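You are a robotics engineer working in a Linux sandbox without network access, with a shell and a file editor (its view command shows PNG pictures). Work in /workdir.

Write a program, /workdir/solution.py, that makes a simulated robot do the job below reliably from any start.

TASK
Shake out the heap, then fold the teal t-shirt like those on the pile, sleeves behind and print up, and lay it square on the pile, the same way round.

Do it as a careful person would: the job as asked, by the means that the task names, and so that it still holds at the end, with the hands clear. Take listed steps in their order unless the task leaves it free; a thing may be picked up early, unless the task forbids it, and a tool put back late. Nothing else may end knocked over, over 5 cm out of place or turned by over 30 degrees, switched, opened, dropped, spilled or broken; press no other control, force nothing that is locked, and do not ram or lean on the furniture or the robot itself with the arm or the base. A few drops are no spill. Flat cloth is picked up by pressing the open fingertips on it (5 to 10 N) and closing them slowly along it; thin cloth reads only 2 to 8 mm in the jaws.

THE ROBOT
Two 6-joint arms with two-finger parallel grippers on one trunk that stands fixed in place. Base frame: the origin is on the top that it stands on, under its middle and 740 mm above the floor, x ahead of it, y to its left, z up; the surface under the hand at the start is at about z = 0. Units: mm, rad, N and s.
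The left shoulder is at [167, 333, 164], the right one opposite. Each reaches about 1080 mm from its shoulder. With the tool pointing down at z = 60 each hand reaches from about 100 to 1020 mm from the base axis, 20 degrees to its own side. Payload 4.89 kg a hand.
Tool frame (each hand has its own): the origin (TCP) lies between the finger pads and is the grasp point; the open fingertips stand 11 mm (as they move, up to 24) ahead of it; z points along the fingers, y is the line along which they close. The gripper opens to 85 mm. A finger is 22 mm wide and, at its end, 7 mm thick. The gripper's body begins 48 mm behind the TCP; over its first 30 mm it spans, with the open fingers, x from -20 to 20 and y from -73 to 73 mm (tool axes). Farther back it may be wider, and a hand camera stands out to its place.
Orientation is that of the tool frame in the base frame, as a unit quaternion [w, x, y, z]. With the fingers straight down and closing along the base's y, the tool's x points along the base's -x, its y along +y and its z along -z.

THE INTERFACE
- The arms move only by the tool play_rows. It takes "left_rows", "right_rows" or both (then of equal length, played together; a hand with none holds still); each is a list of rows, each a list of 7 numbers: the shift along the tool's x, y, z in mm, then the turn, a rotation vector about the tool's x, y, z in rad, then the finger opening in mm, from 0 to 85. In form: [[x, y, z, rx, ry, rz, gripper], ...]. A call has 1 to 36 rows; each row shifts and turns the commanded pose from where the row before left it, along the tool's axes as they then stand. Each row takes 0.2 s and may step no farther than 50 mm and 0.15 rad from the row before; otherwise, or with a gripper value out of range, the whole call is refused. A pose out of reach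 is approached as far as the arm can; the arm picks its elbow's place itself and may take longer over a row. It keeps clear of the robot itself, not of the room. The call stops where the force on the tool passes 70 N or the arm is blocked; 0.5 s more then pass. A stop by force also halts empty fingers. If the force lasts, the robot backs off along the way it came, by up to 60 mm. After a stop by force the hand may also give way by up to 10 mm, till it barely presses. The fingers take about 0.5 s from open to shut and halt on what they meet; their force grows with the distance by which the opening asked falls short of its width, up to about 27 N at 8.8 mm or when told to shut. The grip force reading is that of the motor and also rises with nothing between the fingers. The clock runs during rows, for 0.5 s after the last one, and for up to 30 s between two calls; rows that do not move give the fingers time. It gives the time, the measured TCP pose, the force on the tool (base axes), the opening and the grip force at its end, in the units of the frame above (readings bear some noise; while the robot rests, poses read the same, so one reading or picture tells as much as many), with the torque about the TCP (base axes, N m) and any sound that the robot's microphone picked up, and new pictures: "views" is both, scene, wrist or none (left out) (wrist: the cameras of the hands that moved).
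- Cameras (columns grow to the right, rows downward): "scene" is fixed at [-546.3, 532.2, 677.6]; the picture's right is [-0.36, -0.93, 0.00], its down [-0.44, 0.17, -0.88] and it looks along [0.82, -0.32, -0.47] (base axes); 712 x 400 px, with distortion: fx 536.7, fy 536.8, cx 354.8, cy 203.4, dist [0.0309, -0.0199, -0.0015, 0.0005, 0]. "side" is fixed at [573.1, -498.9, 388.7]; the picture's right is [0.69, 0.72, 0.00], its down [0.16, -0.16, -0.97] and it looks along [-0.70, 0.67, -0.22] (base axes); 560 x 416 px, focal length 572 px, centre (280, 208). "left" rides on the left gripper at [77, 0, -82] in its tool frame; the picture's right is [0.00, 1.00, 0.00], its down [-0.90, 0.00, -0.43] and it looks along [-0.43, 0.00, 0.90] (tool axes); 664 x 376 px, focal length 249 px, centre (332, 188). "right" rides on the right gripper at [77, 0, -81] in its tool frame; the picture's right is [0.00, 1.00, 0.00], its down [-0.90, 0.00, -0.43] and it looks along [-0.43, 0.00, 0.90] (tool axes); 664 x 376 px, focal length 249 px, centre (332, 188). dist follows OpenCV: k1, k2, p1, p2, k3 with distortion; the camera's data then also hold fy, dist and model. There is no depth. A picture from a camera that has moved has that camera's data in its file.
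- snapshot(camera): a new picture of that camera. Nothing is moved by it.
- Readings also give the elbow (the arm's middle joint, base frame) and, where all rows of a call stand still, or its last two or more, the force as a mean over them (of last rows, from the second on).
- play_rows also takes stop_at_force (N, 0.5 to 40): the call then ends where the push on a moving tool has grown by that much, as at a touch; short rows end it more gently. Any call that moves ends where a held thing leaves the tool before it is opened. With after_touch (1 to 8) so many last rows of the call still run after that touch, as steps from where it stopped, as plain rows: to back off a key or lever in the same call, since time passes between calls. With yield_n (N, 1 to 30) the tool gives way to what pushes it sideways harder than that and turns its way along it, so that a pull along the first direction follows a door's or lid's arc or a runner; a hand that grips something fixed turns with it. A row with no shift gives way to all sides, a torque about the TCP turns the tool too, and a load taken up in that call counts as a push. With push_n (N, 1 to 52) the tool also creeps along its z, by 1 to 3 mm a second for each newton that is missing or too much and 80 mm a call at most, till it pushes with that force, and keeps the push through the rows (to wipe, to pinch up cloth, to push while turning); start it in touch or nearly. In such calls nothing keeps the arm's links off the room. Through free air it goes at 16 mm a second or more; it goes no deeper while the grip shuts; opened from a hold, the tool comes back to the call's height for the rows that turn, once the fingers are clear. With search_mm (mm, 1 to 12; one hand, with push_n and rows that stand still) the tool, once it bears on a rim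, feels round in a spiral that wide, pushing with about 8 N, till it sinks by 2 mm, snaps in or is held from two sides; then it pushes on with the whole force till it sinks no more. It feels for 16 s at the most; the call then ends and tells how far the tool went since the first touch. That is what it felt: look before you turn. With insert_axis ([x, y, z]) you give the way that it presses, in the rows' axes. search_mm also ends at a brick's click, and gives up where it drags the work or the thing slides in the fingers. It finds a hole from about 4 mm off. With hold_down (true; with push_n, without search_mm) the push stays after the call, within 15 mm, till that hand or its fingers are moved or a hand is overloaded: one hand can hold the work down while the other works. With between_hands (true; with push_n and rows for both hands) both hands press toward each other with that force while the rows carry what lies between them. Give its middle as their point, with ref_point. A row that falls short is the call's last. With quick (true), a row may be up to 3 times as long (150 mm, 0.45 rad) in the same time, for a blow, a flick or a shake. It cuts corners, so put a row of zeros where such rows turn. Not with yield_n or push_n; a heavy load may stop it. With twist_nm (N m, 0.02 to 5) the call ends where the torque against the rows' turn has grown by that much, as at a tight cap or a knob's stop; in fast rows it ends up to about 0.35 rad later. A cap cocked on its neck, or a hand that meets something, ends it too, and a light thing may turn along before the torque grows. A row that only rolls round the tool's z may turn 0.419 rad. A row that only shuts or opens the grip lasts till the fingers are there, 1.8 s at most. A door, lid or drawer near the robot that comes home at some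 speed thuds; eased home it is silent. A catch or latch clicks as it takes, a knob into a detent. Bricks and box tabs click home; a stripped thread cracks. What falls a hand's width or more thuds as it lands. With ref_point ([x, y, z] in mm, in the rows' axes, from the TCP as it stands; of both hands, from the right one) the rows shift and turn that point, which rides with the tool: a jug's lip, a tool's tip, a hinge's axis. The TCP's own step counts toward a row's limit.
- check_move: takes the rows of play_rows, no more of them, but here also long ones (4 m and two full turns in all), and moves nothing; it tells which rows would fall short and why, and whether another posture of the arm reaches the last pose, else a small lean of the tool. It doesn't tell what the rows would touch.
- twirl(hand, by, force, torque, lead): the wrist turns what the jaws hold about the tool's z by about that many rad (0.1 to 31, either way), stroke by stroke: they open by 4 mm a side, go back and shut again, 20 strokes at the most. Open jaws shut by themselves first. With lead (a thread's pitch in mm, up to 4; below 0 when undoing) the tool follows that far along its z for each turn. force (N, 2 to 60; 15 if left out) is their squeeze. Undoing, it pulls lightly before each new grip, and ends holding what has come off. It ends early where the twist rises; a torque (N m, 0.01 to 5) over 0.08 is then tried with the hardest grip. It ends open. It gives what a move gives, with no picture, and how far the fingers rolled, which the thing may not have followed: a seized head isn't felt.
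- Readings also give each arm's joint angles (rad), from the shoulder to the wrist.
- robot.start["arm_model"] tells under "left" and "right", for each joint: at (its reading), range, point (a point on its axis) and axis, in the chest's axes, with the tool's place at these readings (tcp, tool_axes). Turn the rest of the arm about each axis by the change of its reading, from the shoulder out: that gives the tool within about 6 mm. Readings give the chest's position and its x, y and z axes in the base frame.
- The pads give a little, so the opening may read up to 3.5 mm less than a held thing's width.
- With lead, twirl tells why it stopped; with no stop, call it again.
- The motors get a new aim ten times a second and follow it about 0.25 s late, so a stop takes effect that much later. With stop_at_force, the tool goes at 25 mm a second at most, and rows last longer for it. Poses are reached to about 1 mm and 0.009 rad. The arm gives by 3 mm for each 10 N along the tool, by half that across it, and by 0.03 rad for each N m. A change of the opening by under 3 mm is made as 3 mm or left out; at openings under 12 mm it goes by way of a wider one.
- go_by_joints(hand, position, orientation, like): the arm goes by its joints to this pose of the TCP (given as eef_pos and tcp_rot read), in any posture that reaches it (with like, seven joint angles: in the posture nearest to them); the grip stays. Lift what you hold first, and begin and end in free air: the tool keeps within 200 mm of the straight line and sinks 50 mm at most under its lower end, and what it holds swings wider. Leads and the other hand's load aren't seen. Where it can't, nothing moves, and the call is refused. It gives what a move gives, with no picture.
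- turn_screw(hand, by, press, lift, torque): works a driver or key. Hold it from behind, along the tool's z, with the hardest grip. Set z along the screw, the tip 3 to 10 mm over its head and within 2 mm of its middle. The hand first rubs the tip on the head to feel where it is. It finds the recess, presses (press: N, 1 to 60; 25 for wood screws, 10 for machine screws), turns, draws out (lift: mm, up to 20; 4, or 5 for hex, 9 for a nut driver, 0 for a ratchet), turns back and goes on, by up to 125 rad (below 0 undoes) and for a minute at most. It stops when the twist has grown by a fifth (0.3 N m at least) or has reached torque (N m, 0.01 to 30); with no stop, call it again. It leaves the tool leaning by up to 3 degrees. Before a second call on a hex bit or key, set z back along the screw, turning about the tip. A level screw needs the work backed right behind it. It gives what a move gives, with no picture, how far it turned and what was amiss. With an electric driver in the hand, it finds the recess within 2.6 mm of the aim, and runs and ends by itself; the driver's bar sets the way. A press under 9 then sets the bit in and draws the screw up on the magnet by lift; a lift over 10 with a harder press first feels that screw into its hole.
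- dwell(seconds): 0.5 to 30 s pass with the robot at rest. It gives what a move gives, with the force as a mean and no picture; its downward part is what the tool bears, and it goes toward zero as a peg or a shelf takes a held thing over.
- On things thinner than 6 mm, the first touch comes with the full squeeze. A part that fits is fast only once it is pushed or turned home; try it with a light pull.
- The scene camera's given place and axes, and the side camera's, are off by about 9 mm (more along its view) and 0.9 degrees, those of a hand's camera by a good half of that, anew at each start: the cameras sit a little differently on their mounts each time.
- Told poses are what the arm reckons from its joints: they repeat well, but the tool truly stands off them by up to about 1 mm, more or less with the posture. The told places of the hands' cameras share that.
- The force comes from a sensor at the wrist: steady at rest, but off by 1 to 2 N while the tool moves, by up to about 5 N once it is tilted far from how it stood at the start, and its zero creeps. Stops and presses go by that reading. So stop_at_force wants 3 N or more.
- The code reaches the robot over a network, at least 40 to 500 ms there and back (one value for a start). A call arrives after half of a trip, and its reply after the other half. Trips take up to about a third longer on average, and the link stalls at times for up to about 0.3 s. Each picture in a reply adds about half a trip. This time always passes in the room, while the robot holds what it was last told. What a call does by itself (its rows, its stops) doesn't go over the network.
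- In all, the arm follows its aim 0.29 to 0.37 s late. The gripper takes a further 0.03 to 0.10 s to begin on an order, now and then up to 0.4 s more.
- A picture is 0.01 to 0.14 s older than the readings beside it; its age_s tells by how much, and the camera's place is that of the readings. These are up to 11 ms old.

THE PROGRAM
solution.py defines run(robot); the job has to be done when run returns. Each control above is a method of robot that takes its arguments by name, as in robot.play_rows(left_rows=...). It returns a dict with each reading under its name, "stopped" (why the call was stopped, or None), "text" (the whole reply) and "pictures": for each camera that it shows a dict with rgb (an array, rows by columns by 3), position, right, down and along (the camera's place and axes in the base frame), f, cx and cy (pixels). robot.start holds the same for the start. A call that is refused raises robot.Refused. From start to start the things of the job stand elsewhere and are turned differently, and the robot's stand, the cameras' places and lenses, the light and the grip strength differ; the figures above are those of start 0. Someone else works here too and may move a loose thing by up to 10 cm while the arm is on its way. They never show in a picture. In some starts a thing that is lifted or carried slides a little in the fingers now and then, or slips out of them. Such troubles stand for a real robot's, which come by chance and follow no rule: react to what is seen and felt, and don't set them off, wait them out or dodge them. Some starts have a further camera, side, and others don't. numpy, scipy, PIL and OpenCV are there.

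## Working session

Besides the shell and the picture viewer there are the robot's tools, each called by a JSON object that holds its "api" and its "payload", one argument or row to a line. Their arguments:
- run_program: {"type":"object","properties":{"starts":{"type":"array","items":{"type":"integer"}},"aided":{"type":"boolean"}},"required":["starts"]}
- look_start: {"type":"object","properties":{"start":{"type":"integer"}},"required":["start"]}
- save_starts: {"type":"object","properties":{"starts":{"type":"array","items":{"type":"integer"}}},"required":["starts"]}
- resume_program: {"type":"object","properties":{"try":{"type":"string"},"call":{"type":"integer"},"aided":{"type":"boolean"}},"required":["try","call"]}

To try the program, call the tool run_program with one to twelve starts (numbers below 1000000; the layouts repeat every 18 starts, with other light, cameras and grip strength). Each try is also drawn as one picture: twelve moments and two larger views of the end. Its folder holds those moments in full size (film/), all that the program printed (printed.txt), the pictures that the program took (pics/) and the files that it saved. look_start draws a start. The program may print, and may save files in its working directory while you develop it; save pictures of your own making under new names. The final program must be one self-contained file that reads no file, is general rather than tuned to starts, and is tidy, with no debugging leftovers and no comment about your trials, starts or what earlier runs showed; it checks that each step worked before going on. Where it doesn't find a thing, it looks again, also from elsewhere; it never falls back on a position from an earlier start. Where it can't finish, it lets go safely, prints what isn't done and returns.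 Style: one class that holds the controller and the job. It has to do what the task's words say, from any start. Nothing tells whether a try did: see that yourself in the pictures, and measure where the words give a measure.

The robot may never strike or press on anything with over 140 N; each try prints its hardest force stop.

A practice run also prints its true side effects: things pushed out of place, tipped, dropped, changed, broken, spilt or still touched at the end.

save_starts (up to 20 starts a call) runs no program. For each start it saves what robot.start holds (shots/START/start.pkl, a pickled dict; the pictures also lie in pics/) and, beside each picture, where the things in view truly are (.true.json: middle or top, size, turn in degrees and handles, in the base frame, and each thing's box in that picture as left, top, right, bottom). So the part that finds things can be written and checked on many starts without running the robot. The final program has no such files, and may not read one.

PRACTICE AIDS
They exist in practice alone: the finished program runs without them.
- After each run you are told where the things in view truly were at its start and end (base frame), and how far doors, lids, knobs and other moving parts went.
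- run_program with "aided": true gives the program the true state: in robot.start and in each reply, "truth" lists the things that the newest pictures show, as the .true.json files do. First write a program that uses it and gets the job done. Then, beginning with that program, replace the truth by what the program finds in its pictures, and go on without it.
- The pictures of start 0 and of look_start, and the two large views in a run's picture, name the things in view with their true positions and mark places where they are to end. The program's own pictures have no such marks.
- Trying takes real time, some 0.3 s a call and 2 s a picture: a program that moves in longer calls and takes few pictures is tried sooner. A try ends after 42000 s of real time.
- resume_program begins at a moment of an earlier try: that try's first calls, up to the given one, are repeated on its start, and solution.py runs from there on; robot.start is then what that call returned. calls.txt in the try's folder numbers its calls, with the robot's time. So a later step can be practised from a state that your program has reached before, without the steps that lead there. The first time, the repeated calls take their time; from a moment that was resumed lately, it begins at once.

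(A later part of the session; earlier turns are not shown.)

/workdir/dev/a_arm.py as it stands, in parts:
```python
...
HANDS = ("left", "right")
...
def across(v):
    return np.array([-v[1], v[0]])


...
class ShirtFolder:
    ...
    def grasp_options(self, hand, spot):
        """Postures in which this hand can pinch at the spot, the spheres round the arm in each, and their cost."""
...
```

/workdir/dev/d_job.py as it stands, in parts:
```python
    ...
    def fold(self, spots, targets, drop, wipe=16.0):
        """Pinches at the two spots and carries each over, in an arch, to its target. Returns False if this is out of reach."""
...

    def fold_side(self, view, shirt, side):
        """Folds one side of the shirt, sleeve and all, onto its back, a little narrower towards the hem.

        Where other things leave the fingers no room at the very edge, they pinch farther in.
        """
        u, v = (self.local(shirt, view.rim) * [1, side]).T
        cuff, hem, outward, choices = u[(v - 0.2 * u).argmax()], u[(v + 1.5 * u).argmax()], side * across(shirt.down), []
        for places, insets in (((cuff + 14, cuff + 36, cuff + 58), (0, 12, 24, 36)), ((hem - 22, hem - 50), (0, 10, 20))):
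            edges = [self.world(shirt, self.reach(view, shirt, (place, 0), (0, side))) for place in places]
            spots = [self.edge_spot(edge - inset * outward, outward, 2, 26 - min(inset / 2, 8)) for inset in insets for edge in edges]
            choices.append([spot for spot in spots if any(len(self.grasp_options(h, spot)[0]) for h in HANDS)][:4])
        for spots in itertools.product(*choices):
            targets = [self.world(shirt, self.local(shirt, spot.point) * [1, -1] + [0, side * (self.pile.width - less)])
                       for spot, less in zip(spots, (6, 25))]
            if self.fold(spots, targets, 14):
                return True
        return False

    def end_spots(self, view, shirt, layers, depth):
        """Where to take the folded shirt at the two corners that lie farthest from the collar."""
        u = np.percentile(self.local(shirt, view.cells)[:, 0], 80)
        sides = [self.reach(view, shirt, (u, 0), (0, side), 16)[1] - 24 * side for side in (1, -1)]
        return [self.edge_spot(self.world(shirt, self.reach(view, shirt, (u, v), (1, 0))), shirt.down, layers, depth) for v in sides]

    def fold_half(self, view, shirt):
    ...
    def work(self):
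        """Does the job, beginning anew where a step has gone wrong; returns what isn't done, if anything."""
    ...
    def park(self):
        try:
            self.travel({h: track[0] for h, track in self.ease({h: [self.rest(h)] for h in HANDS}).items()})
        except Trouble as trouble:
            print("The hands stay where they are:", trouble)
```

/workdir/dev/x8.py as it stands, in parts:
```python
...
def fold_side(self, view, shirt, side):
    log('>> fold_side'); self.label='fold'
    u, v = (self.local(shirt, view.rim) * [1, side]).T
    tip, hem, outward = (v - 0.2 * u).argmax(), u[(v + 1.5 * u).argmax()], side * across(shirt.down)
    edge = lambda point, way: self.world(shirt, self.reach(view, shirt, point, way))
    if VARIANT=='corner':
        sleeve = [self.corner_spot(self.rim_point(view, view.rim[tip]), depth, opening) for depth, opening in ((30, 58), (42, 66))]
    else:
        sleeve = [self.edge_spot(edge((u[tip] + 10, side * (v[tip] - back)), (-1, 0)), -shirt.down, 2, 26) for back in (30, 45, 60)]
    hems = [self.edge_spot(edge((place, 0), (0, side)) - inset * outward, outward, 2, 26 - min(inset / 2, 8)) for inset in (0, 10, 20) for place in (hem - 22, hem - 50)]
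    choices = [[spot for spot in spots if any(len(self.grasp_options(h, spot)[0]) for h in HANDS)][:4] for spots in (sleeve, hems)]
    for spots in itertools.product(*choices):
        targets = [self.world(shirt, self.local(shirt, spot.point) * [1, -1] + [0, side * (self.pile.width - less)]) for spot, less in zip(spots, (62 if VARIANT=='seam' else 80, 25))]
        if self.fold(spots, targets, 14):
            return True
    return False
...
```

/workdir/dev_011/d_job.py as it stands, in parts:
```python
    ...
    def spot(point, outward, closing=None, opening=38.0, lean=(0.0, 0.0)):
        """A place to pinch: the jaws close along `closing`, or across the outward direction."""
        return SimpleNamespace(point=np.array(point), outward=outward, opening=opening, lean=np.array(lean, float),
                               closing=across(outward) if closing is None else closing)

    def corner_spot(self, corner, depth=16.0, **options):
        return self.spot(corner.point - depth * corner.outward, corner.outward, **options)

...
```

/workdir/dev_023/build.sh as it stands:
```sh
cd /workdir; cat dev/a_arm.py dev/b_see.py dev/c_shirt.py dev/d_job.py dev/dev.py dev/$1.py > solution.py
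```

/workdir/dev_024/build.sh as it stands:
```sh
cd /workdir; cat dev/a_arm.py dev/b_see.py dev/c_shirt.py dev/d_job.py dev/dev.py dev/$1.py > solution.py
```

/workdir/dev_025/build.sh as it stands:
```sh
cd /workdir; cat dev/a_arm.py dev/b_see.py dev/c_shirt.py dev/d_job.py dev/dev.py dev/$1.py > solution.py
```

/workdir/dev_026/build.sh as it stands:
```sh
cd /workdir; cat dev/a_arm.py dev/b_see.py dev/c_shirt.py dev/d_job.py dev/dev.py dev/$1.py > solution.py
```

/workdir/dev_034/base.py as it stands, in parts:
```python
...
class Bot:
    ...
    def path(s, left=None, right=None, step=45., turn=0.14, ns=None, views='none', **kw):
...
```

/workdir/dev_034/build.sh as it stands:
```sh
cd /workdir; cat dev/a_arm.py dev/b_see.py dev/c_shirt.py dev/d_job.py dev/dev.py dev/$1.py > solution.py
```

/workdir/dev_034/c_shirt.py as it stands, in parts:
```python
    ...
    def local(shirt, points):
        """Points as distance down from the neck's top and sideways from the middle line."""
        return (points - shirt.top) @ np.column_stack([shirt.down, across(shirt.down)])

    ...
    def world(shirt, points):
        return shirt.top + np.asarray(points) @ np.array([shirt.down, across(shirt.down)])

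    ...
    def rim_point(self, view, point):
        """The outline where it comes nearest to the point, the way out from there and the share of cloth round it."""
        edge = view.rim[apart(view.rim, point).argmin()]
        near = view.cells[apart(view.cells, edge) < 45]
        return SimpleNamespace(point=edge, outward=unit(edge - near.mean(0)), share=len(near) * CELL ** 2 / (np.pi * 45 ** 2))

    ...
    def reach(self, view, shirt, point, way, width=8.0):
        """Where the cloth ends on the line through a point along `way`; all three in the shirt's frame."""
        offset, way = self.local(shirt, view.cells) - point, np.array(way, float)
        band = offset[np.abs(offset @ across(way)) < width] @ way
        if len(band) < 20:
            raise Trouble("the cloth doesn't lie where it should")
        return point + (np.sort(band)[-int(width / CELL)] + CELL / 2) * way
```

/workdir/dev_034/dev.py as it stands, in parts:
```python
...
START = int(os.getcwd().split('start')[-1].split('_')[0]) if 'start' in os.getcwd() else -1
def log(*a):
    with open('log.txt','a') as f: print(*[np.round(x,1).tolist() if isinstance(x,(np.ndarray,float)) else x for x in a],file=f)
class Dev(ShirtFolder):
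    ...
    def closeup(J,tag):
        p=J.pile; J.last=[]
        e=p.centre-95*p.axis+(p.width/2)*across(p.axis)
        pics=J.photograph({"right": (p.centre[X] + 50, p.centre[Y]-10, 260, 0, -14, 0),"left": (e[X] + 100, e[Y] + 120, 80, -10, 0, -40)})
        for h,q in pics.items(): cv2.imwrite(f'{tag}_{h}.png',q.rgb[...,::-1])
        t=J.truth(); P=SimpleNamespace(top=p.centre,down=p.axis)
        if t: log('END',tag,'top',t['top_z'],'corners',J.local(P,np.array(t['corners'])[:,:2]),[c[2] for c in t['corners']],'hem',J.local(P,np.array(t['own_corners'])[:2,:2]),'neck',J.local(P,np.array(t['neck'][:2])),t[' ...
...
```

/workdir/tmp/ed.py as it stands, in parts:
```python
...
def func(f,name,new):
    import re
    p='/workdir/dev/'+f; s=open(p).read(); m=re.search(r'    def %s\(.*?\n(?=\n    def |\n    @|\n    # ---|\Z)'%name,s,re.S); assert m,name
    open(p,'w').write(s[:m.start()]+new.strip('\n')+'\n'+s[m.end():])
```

{"api": "resume_program", "payload": {
  "try": "035_start252",
  "call": 113,
  "aided": true
}}

```text
start 252: the program ran to its end; ended at 229 s after 18 calls; force stops 0; side effects: none; picture: runs/039_start252/film.png
truly, at the start (base frame, mm): teal t-shirt middle [126.0, 90.0, 35.0], its own corners (two of the hem, then the upper outer ends) [[207.0, 85.0, 2.0], [131.0, 67.0, 1.0], [109.0, 188.0, 1.0], [187.0, 17.0, 3.0]], the middle of its top edge [35.0, 143.0, 2.0], 17% lying open; washing tub middle [311.0, 527.0, 30.0], turned 12.0 degrees; boxed spool middle [440.0, 900.0, 315.0], turned 0.0 degrees; boxed spool middle [610.0, 903.0, 315.0], turned 0.0 degrees; boxed spool middle [355.0, 908.0, 315.0], turned 0.0 degrees; folded teal t-shirt middle [381.0, -218.0, 52.0], turned -70.0 degrees; folded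 teal t-shirt middle [392.0, -216.0, 31.0], turned -69.0 degrees; folded teal t-shirt middle [385.0, -210.0, 10.0], turned -72.0 degrees; boxed spool middle [270.0, 904.0, 315.0], turned 0.0 degrees
truly, at the end (base frame, mm): teal t-shirt middle [379.0, 77.0, 6.0], its own corners (two of the hem, then the upper outer ends) [[642.0, 131.0, 14.0], [615.0, -60.0, 4.0], [237.0, -123.0, 10.0], [264.0, 66.0, 17.0]], the middle of its top edge [164.0, 135.0, 2.0], 65% lying open; folded teal t-shirt middle [381.0, -218.0, 52.0], turned -70.0 degrees; folded teal t-shirt middle [392.0, -216.0, 31.0], turned -69.0 degrees; washing tub middle [311.0, 527.0, 30.0], turned 12.0 degrees; folded teal t-shirt middle [385.0, -210.0, 10.0], turned -72.0 degrees
CRASH
```

```bash
cd /workdir; sed -i "s/^VARIANT='seam'/VARIANT='corner'/" dev/x8.py; sh dev/build.sh x8
```

```text
(no output)
```

{"api": "resume_program", "payload": {
  "try": "035_start252",
  "call": 113,
  "aided": true
}}

```text
start 252: the program ran to its end; ended at 229 s after 18 calls; force stops 0; side effects: none; picture: runs/040_start252/film.png
truly, at the start (base frame, mm): teal t-shirt middle [126.0, 90.0, 35.0], its own corners (two of the hem, then the upper outer ends) [[207.0, 85.0, 2.0], [131.0, 67.0, 1.0], [109.0, 188.0, 1.0], [187.0, 17.0, 3.0]], the middle of its top edge [35.0, 143.0, 2.0], 17% lying open; washing tub middle [311.0, 527.0, 30.0], turned 12.0 degrees; boxed spool middle [440.0, 900.0, 315.0], turned 0.0 degrees; boxed spool middle [610.0, 903.0, 315.0], turned 0.0 degrees; boxed spool middle [355.0, 908.0, 315.0], turned 0.0 degrees; folded teal t-shirt middle [381.0, -218.0, 52.0], turned -70.0 degrees; folded teal t-shirt middle [392.0, -216.0, 31.0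], turned -69.0 degrees; folded teal t-shirt middle [385.0, -210.0, 10.0], turned -72.0 degrees; boxed spool middle [270.0, 904.0, 315.0], turned 0.0 degrees
truly, at the end (base frame, mm): teal t-shirt middle [370.0, 60.0, 7.0], its own corners (two of the hem, then the upper outer ends) [[615.0, 137.0, 21.0], [610.0, -51.0, 4.0], [233.0, -130.0, 10.0], [273.0, 48.0, 28.0]], the middle of its top edge [164.0, 134.0, 2.0], 57% lying open; folded teal t-shirt middle [381.0, -218.0, 52.0], turned -70.0 degrees; folded teal t-shirt middle [392.0, -216.0, 31.0], turned -69.0 degrees; washing tub middle [311.0, 527.0, 30.0], turned 12.0 degrees; folded teal t-shirt middle [385.0, -210.0, 10.0], turned -72.0 degrees
CRASH
```

```bash
cd /workdir; for r in 039 040; do grep -E '^(>>|dump|misfit|edges|PINCH|TROUBLE|placing|END|block)' runs/${r}_start252/log.txt | uniq | cut -c1-200; done;  U1=520 RES=1.2 COLS=3 python3 dev/sh.py 039:252:10,11,12 040:252:10,11,12
```

```text
dump 9 unfold
misfit [] 3760.0 964.0 0.0
>> fold_side
PINCH ('right', [294, 378, 0, 97, -3, 22, 0]) ('left', [628, 262, 0, -5, 0, 0, 0])
dump 10 fold
misfit ['left'] 16816.0 15964.0 0.0
edges [32, 47, 55, 71, 84] [-148, -269, -178, -174, -173]
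dump 9 unfold
misfit [] 3760.0 964.0 0.0
>> fold_side
PINCH ('right', [301, 378, 0, 93, -1, 24, 0]) ('left', [628, 262, 0, -5, 0, 0, 0])
dump 10 fold
misfit ['left'] 30856.0 29684.0 144.0
edges [12, 25, 25, 43, 55] [-158, -275, -182, -174, -165]Traceback (most recent call last):
  File "/workdir/dev/sh.py", line 8, in <module>
    d=pickle.load(open(f'/workdir/runs/{r}_start{s}/look{int(k):02d}.pkl','rb')); S=d['self']['site']; ac=np.array([-S.down[1],S.down[0]])
                  ~~~~^^^^^^^^^^^^^^^^^^^^^^^^^^^^^^^^^^^^^^^^^^^^^^^^^^^^^^^^^
FileNotFoundError: [Errno 2] No such file or directory: '/workdir/runs/039_start252/look11.pkl'
```

```bash
cd /workdir; sed -i "s/(62 if VARIANT=='seam' else 80, 25)/(-50 if VARIANT=='seam' else -68, 25)/" dev/x8.py; sh dev/build.sh x8; grep -n "^VARIANT" solution.py; grep -n "VARIANT==" solution.py | cut -c1-240
```

```text
1545:VARIANT='corner'
1551:    if VARIANT=='corner':
1558:        targets = [self.world(shirt, self.local(shirt, spot.point) * [1, -1] + [0, side * (self.pile.width - less)]) for spot, less in zip(spots, (-50 if VARIANT=='seam' else -68, 25))]
```

{"api": "resume_program", "payload": {
  "try": "035_start252",
  "call": 113,
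  "aided": true
}}

```text
start 252: the program ran to its end; ended at 267 s after 43 calls; force stops 0; side effects: none; picture: runs/041_start252/film.png
truly, at the start (base frame, mm): teal t-shirt middle [126.0, 90.0, 35.0], its own corners (two of the hem, then the upper outer ends) [[207.0, 85.0, 2.0], [131.0, 67.0, 1.0], [109.0, 188.0, 1.0], [187.0, 17.0, 3.0]], the middle of its top edge [35.0, 143.0, 2.0], 17% lying open; washing tub middle [311.0, 527.0, 30.0], turned 12.0 degrees; boxed spool middle [440.0, 900.0, 315.0], turned 0.0 degrees; boxed spool middle [610.0, 903.0, 315.0], turned 0.0 degrees; boxed spool middle [355.0, 908.0, 315.0], turned 0.0 degrees; folded teal t-shirt middle [381.0, -218.0, 52.0], turned -70.0 degrees; folded teal t-shirt middle [392.0, -216.0, 31.0], turned -69.0 degrees; folded teal t-shirt middle [385.0, -210.0, 10.0], turned -72.0 degrees; boxed spool middle [270.0, 904.0, 315.0], turned 0.0 degrees
truly, at the end (base frame, mm): teal t-shirt middle [271.0, 143.0, 13.0], its own corners (two of the hem, then the upper outer ends) [[145.0, 170.0, 3.0], [158.0, 114.0, 4.0], [219.0, 99.0, 16.0], [255.0, 193.0, 10.0]], the middle of its top edge [161.0, 147.0, 2.0], 25% lying open; folded teal t-shirt middle [381.0, -218.0, 52.0], turned -70.0 degrees; folded teal t-shirt middle [392.0, -216.0, 31.0], turned -69.0 degrees; washing tub middle [311.0, 527.0, 30.0], turned 12.0 degrees; folded teal t-shirt middle [385.0, -210.0, 10.0], turned -72.0 degrees
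```

```bash
cd /workdir; sed -i "s/^VARIANT='corner'/VARIANT='seam'/" dev/x8.py; sh dev/build.sh x8
```

```text
(no output)
```

{"api": "resume_program", "payload": {
  "try": "035_start252",
  "call": 113,
  "aided": true
}}

```text
start 252: the program ran to its end; ended at 265 s after 42 calls; force stops 0; side effects: none; picture: runs/042_start252/film.png
truly, at the start (base frame, mm): teal t-shirt middle [126.0, 90.0, 35.0], its own corners (two of the hem, then the upper outer ends) [[207.0, 85.0, 2.0], [131.0, 67.0, 1.0], [109.0, 188.0, 1.0], [187.0, 17.0, 3.0]], the middle of its top edge [35.0, 143.0, 2.0], 17% lying open; washing tub middle [311.0, 527.0, 30.0], turned 12.0 degrees; boxed spool middle [440.0, 900.0, 315.0], turned 0.0 degrees; boxed spool middle [610.0, 903.0, 315.0], turned 0.0 degrees; boxed spool middle [355.0, 908.0, 315.0], turned 0.0 degrees; folded teal t-shirt middle [381.0, -218.0, 52.0], turned -70.0 degrees; folded teal t-shirt middle [392.0, -216.0, 31.0], turned -69.0 degrees; folded teal t-shirt middle [385.0, -210.0, 10.0], turned -72.0 degrees; boxed spool middle [270.0, 904.0, 315.0], turned 0.0 degrees
truly, at the end (base frame, mm): teal t-shirt middle [278.0, 145.0, 12.0], its own corners (two of the hem, then the upper outer ends) [[149.0, 177.0, 2.0], [153.0, 117.0, 4.0], [230.0, 110.0, 18.0], [265.0, 189.0, 14.0]], the middle of its top edge [169.0, 155.0, 2.0], 27% lying open; folded teal t-shirt middle [381.0, -218.0, 52.0], turned -70.0 degrees; folded teal t-shirt middle [392.0, -216.0, 31.0], turned -69.0 degrees; washing tub middle [311.0, 527.0, 30.0], turned 12.0 degrees; folded teal t-shirt middle [385.0, -210.0, 10.0], turned -72.0 degrees
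```

```bash
cd /workdir; for r in 041 042; do grep -E '^(>>|dump|misfit|edges|PINCH|TROUBLE|placing|END|block)' runs/${r}_start252/log.txt | uniq | cut -c1-200; done;  U1=520 RES=1.2 COLS=3 python3 dev/sh.py 041:252:10,11,12 042:252:10,11,12
```

```text
dump 9 unfold
misfit [] 3804.0 852.0 0.0
>> fold_side
PINCH ('right', [302, 378, 0, 90, 0, 24, 0]) ('left', [628, 261, 0, -5, 0, 0, 0])
dump 10 fold
misfit ['left'] 1740.0 260.0 0.0
edges [92, 96, 97, 97, 93] [-135, -263, -172, -171, -170]
misfit ['left'] 1740.0 260.0 0.0
edges [92, 96, 97, 97, 93] [-135, -263, -172, -171, -170]
>> fold_side
PINCH ('right', [250, -101, 0, 73, -3, -12, 0]) ('left', [596, -29, 0, -5, 0, 0, 0])
dump 11 fold
misfit ['left', 'right'] 264.0 264.0 0.0
edges [92, 96, 97, 96, 93] [-97, -101, -104, -102, -93]
misfit ['left', 'right'] 264.0 264.0 0.0
edges [92, 96, 97, 96, 93] [-97, -101, -104, -102, -93]
>> fold_half
PINCH ('left', [619, 184, 0, -95, 0, 0, 0]) ('right', [603, 39, 0, 85, 0, 0, 0])
dump 12 half
misfit ['left', 'right', 'length'] 380.0 380.0 44.0
edges [94, 101, 109] [-101, -100, -94]
block 233.0 197.9 1.0 [[-13.0, 18.2], [4.5, -36.5], [66.5, -46.5], [94.7, 50.1]] [4.8, -3.4] 36.0
misfit ['left', 'right', 'length'] 380.0 380.0 44.0
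edges [94, 101, 109] [-101, -100, -94]
block 233.0 197.9 1.0 [[-13.0, 18.2], [4.5, -36.5], [66.5, -46.5], [94.7, 50.1]] [4.8, -3.4] 36.0
dump 9 unfold
misfit [] 3788.0 968.0 0.0
>> fold_side
PINCH ('right', [294, 378, 0, 97, -3, 22, 0]) ('left', [628, 262, 0, -5, 0, 0, 0])
dump 10 fold
misfit ['left'] 1716.0 440.0 0.0
edges [90, 97, 101, 105, 98] [-136, -265, -172, -173, -174]
misfit ['left'] 1716.0 440.0 0.0
edges [90, 97, 101, 105, 98] [-136, -265, -172, -173, -174]
>> fold_side
PINCH ('right', [251, -94, 0, 85, 0, 0, 0]) ('left', [598, -33, 0, -5, 0, 0, 0])
dump 11 fold
misfit ['left', 'right'] 636.0 636.0 0.0
edges [100, 103, 103, 105, 97] [-86, -96, -101, -103, -97]
misfit ['left', 'right'] 636.0 636.0 0.0
edges [100, 103, 103, 105, 97] [-86, -96, -101, -103, -97]
>> fold_half
PINCH ('left', [623, 189, 0, -95, 0, 0, 0]) ('right', [603, 37, 0, 85, 0, 0, 0])
dump 12 half
misfit ['left', 'right', 'length'] 4.0 4.0 72.0
edges [100, 107, 109] [-93, -100, -100]
block 232.5 203.2 1.0 [[-9.6, 26.0], [-0.8, -33.5], [76.6, -34.2], [105.1, 47.4]] [12.1, 5.7] 38.0
misfit ['left', 'right', 'length'] 4.0 4.0 72.0
edges [100, 107, 109] [-93, -100, -100]
block 232.5 203.2 1.0 [[-9.6, 26.0], [-0.8, -33.5], [76.6, -34.2], [105.1, 47.4]] [12.1, 5.7] 38.0
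```

View /workdir/tmp/m.png

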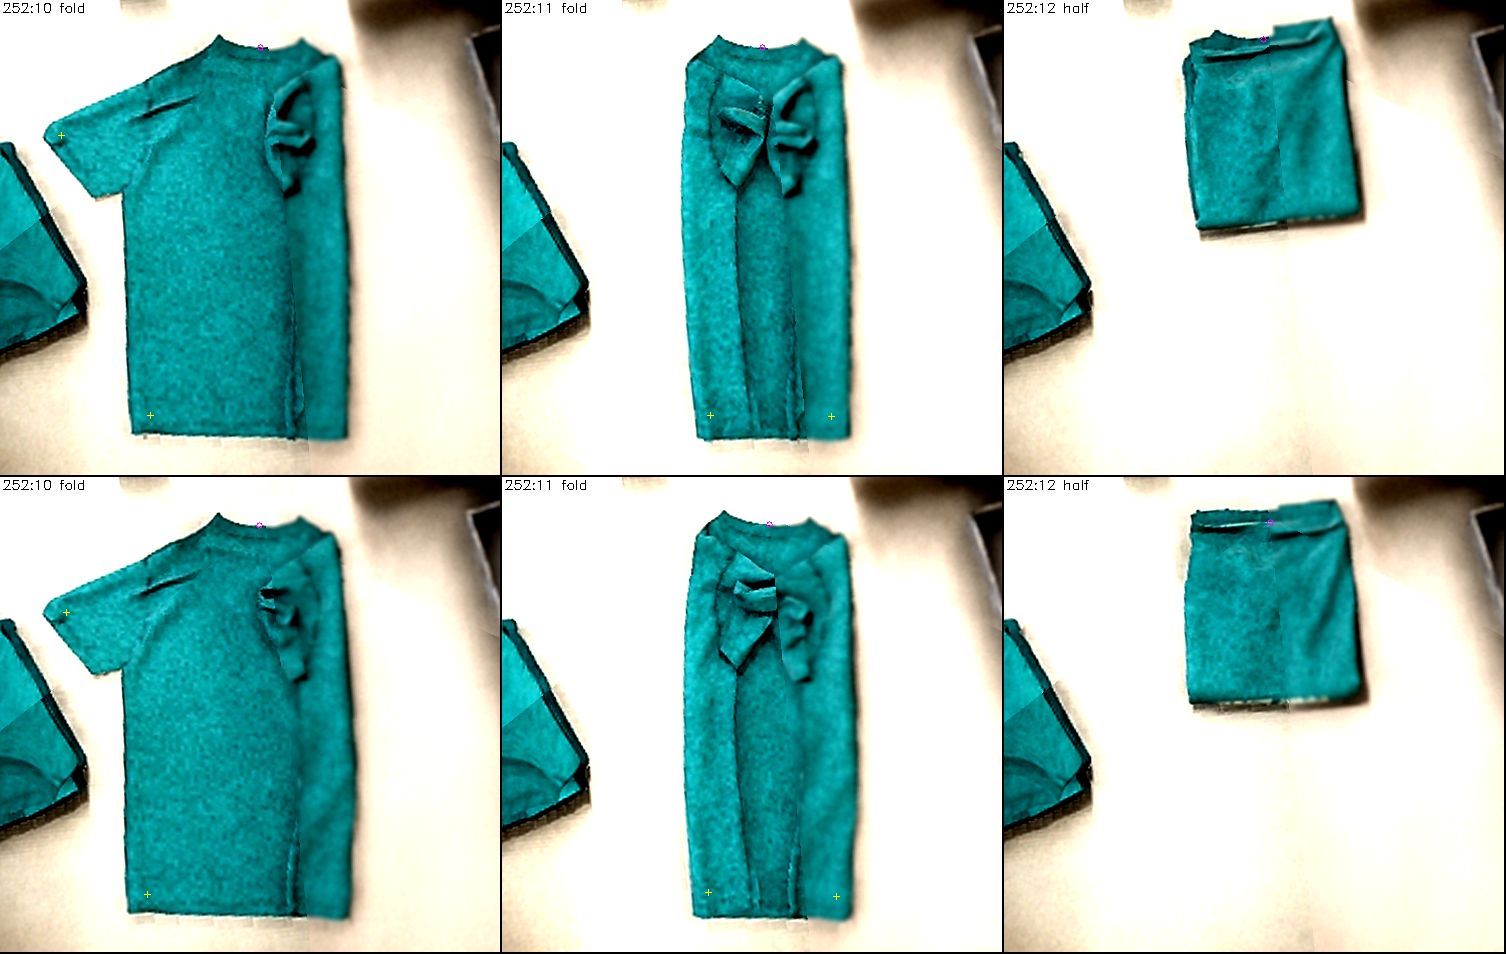

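```bash
cd /workdir; for d in runs/034_start* runs/035_start*; do echo -n "${d##*start}: "; grep -A1 "^misfit \['left', 'right'\]" $d/log.txt | grep edges | tail -1 | tr '\n' ' '; grep '^block' $d/log.txt | tail -1 | awk '{printf "%s %s top %s  ",$2,$3,$NF}'; grep '^END' $d/log.txt | tail -1 | cut -c1-16; echo; done 2>/dev/null | grep -v '^$'; grep -A3 -E '^#.* g[0-9]\.[0-9] .* g[0-9]\.[0-9]' runs/041_start252/log.txt | grep -oE ' g[0-9.]+|[0-9.]+ [0-9.]+$' | tr '\n' ' '
```

```text
126: edges [113, 102, 101, 95, 95] [-82, -95, -97, -98, -97] 233.3 201.8 top 40.0  END a top 98.0 c
129: edges [96, 99, 100, 101, 98] [-100, -100, -99, -96, -90] 234.2 202.8 top 38.0  END a top 98.0 c
131: edges [105, 104, 100, 96, 90] [-96, -98, -97, -100, -98] 233.2 204.1 top 34.0  END a top 95.0 c
132: edges [99, 102, 99, 98, 95] [-100, -101, -102, -98, -97] 231.5 202.3 top 39.0  END a top 97.0 c
133: edges [100, 103, 104, 102, 97] [-101, -98, -98, -96, -96] 232.6 208.6 top 39.0  END a top 100.0 
134: edges [105, 99, 97, 97, 93] [-87, -91, -95, -99, -97] 235.8 191.9 top 37.0  END a top 96.0 c
135: edges [99, 101, 101, 99, 96] [-100, -103, -103, -99, -88] 237.1 204.9 top 37.0  END a top 97.0 c
136: edges [102, 105, 103, 103, 98] [-98, -98, -102, -99, -93] 230.3 205.8 top 41.0  END a top 100.0 
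137: edges [99, 103, 101, 97, 94] [-98, -99, -99, -97, -94] 230.0 204.1 top 36.0  END a top 101.0 
139: edges [104, 104, 100, 98, 94] [-84, -94, -96, -100, -100] 233.0 195.9 top 40.0  END a top 95.0 c
142: edges [98, 101, 99, 97, 96] [-90, -97, -98, -94, -88] 232.1 200.4 top 37.0  END a top 94.0 c
143: edges [94, 98, 96, 97, 96] [-99, -100, -97, -94, -89] 233.3 196.7 top 39.0  END a top 96.0 c
144: 
154: 
160: edges [86, 96, 97, 96, 90] [-91, -99, -101, -97, -90] 228.6 193.4 top 39.0  END a top 105.0 
162: 
172: edges [102, 101, 101, 100, 98] [-93, -97, -100, -101, -99] 234.2 201.0 top 37.0  END a top 95.0 c
178: edges [90, 101, 99, 101, 98] [-92, -99, -99, -92, -85] 231.1 198.7 top 43.0  END a top 94.0 c
180: edges [111, 105, 100, 94, 88] [-93, -96, -94, -90, -89] 234.9 201.3 top 42.0  
198: edges [106, 103, 99, 96, 94] [-87, -91, -92, -89, -88] 231.4 197.4 top 37.0  
216: edges [93, 101, 102, 98, 95] [-105, -103, -99, -93, -88] 234.7 200.7 top 36.0  END a top 98.0 c
234: edges [100, 98, 96, 95, 88] [-96, -96, -96, -92, -89] 234.8 195.9 top 38.0  END a top 103.0 
252: edges [100, 98, 97, 95, 91] [-109, -107, -100, -98, -95] 232.3 216.6 top 35.0  END a top 100.0 
270: edges [87, 99, 94, 92, 89] [-102, -99, -95, -91, -89] 233.6 200.4 top 40.0  END a top 102.0 
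 g3.5  g4.3 0.9 26.0  g3.2  g4.3 0.7 29.0  g29.2  g30.5 0.7 33.0  g2.4  g4.1 0.7 33.0  g2.4  g4.1 0.5 37.0  g28.4  g30.0 0.5 37.0  g3.2  g4.3 0.5 37.0  g3.2  g4.1 0.2 42.0  g29.2  g30.0 0.2 36.0 
```

```bash
cd /workdir; cat tmp/ed.py; cp -r dev dev_042; python3 - <<'E'
import sys; sys.path.insert(0,'/workdir/tmp')
from ed import *
func('d_job.py','fold_side','''    def fold_side(self, view, shirt, side):
        """Folds one side of the shirt, sleeve and all, onto its back, a little narrower towards the hem.

        Where other things leave the fingers no room at the very edge, they pinch farther in. The cuff is then
        gathered by its tip, and isn't carried as far, as it comes to lie doubled back.
        """
        u, v = (self.local(shirt, view.rim) * [1, side]).T
        tip, hem, outward = (v - 0.2 * u).argmax(), u[(v + 1.5 * u).argmax()], side * across(shirt.down)

        def edge_spot(place, inset=0):
            edge = self.world(shirt, self.reach(view, shirt, (place, 0), (0, side)))
            return self.edge_spot(edge - inset * outward, outward, 2, 26 - min(inset / 2, 8))

        cuffs = [edge_spot(u[tip] + 14)] + [self.corner_spot(self.rim_point(view, view.rim[tip]), depth, depth + 30) for depth in (30, 40, 52)]
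        hems = [edge_spot(hem - way, inset) for inset in (0, 10, 20) for way in (22, 50)]
        cuffs = self.pick(cuffs)
        choices = ([spot for spot in spots if any(len(self.grasp_options(h, spot)[0]) for h in HANDS)][:4] for spots in (cuffs, hems))
        for spots in itertools.product(*choices):
            widths = self.pile.width + np.array([-6 if spots[0].layers else 70, -25])
            targets = [self.world(shirt, self.local(shirt, spot.point) * [1, -1] + [0, side * width]) for spot, width in zip(spots, widths)]
            if self.fold(spots, targets, 14):
                return True
        return False
''')
E
grep -n "def fold_side" -A28 dev/d_job.py | head -40
cat > dev/x1.py <<'E'
PATIENCE=700
Dev.pick=lambda J,c:c[(1,1,1,2,1,3)[START%6]:]
def run(robot):
    J=Dev(robot)
    try:
        u=J.work(); log('RESULT',u); print(str(u)[-40:],end=' ')
        if u is None: J.closeup('a')
        J.park()
    except Exception: log(traceback.format_exc()); print('CRASH')
    print(*J.story)
E
sh dev/build.sh x1; cd tmp; timeout 550 python3 dry3.py f 0,1,2,3,4,5,6,7,8,9,10,11,12,13,14,15,16,17 2>&1 | tail -60
```

```text
import sys
def sub(f,a,b,n=1):
    p='/workdir/dev/'+f; s=open(p).read(); assert s.count(a)==n,(f,s.count(a),a[:60]); open(p,'w').write(s.replace(a,b))
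def func(f,name,new):
    import re
    p='/workdir/dev/'+f; s=open(p).read(); m=re.search(r'    def %s\(.*?\n(?=\n    def |\n    @|\n    # ---|\Z)'%name,s,re.S); assert m,name
    open(p,'w').write(s[:m.start()]+new.strip('\n')+'\n'+s[m.end():])
254:    def fold_side(self, view, shirt, side):
255-        """Folds one side of the shirt, sleeve and all, onto its back, a little narrower towards the hem.
256-
257-        Where other things leave the fingers no room at the very edge, they pinch farther in. The cuff is then
258-        gathered by its tip, and isn't carried as far, as it comes to lie doubled back.
259-        """
260-        u, v = (self.local(shirt, view.rim) * [1, side]).T
261-        tip, hem, outward = (v - 0.2 * u).argmax(), u[(v + 1.5 * u).argmax()], side * across(shirt.down)
262-
263-        def edge_spot(place, inset=0):
264-            edge = self.world(shirt, self.reach(view, shirt, (place, 0), (0, side)))
265-            return self.edge_spot(edge - inset * outward, outward, 2, 26 - min(inset / 2, 8))
266-
267-        cuffs = [edge_spot(u[tip] + 14)] + [self.corner_spot(self.rim_point(view, view.rim[tip]), depth, depth + 30) for depth in (30, 40, 52)]
268-        hems = [edge_spot(hem - way, inset) for inset in (0, 10, 20) for way in (22, 50)]
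269-        cuffs = self.pick(cuffs)
270-        choices = ([spot for spot in spots if any(len(self.grasp_options(h, spot)[0]) for h in HANDS)][:4] for spots in (cuffs, hems))
271-        for spots in itertools.product(*choices):
272-            widths = self.pile.width + np.array([-6 if spots[0].layers else 70, -25])
273-            targets = [self.world(shirt, self.local(shirt, spot.point) * [1, -1] + [0, side * width]) for spot, width in zip(spots, widths)]
274-            if self.fold(spots, targets, 14):
275-                return True
276-        return False
277-
278-    def end_spots(self, view, shirt, layers, depth):
279-        """Where to take the folded shirt at the two corners that lie farthest from the collar."""
280-        u = np.percentile(self.local(shirt, view.cells)[:, 0], 80)
281-        sides = [self.reach(view, shirt, (u, 0), (0, side), 16)[1] - 24 * side for side in (1, -1)]
282-        return [self.edge_spot(self.world(shirt, self.reach(view, shirt, (u, v), (1, 0))), shirt.down, layers, depth) for v in sides]

s 0 site [162. 140.] -6 free 5 4 fold+1: rl24/0>19/20 fold-1: rl23/0>20/19
s 1 site [186. 188.] -14 free 47 53 fold+1: lr0/13>19/19 fold-1: rl0/0>19/19
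s 2 site [138. 132.] -18 free 31 165 fold+1: lr0/0>19/19 fold-1: rl0/22>19/19
s 3 site [130. 260.] -30 free 23 162 fold+1: lr0/0>19/19 fold-1: rl0/6>19/18
s 4 site [210.  84.] -4 free 19 21 fold+1: rl12/0>20/19 fold-1: rl0/0>19/19
s 5 site [210.  76.] -6 free 19 27 fold+1: rl12/0>20/20 fold-1: rl0/0>20/19
s 6 site [178. 164.] -28 free 22 84 fold+1: lr0/0>19/19 fold-1: rl0/0>19/19
s 7 site [170. 256.] -28 free 39 122 fold+1: lr0/0>19/19 fold-1: rl0/0>19/21
s 8 site [210.  56.] 0 free 39 41 fold+1: lr0/6>19/19 fold-1: rl0/0>19/19
s 9 site [194.  72.] 0 free 25 34 fold+1: rl12/0>19/20 fold-1: rl0/0>19/19
s 10 site [170. 124.] -30 free 24 90 fold+1: lr0/0>19/20 fold-1: rl0/6>19/20
s 11 site [186. 188.] -14 free 69 57 fold+1: lr0/13>19/19 fold-1: rl0/0>19/19
s 12 site [202. 104.] -6 free 61 39 fold+1: rl12/0>19/20 fold-1: rl0/0>20/19
s 13 site [218.  56.] 0 free 75 41 fold+1: lr0/6>19/19 fold-1: rl0/0>19/19
s 14 site [178. 296.] -32 free 23 75 fold+1: lr0/0>19/19 fold-1: lr0/0>20/19
s 15 site [194.  88.] -14 free 18 94 fold+1: lr0/0>19/19 fold-1: rl0/0>19/19
s 16 site [178. 140.] -20 free 21 36 fold+1: lr0/0>19/19 fold-1: rl0/0>19/19
s 17 site [170. 228.] -22 free 32 91 fold+1: lr0/0>19/19 fold-1: rl0/0>19/19
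```

```bash
cd /workdir; df -h /workdir | tail -1
```

```text
/dev/vda        252G  7.6G   74G  10% /
```

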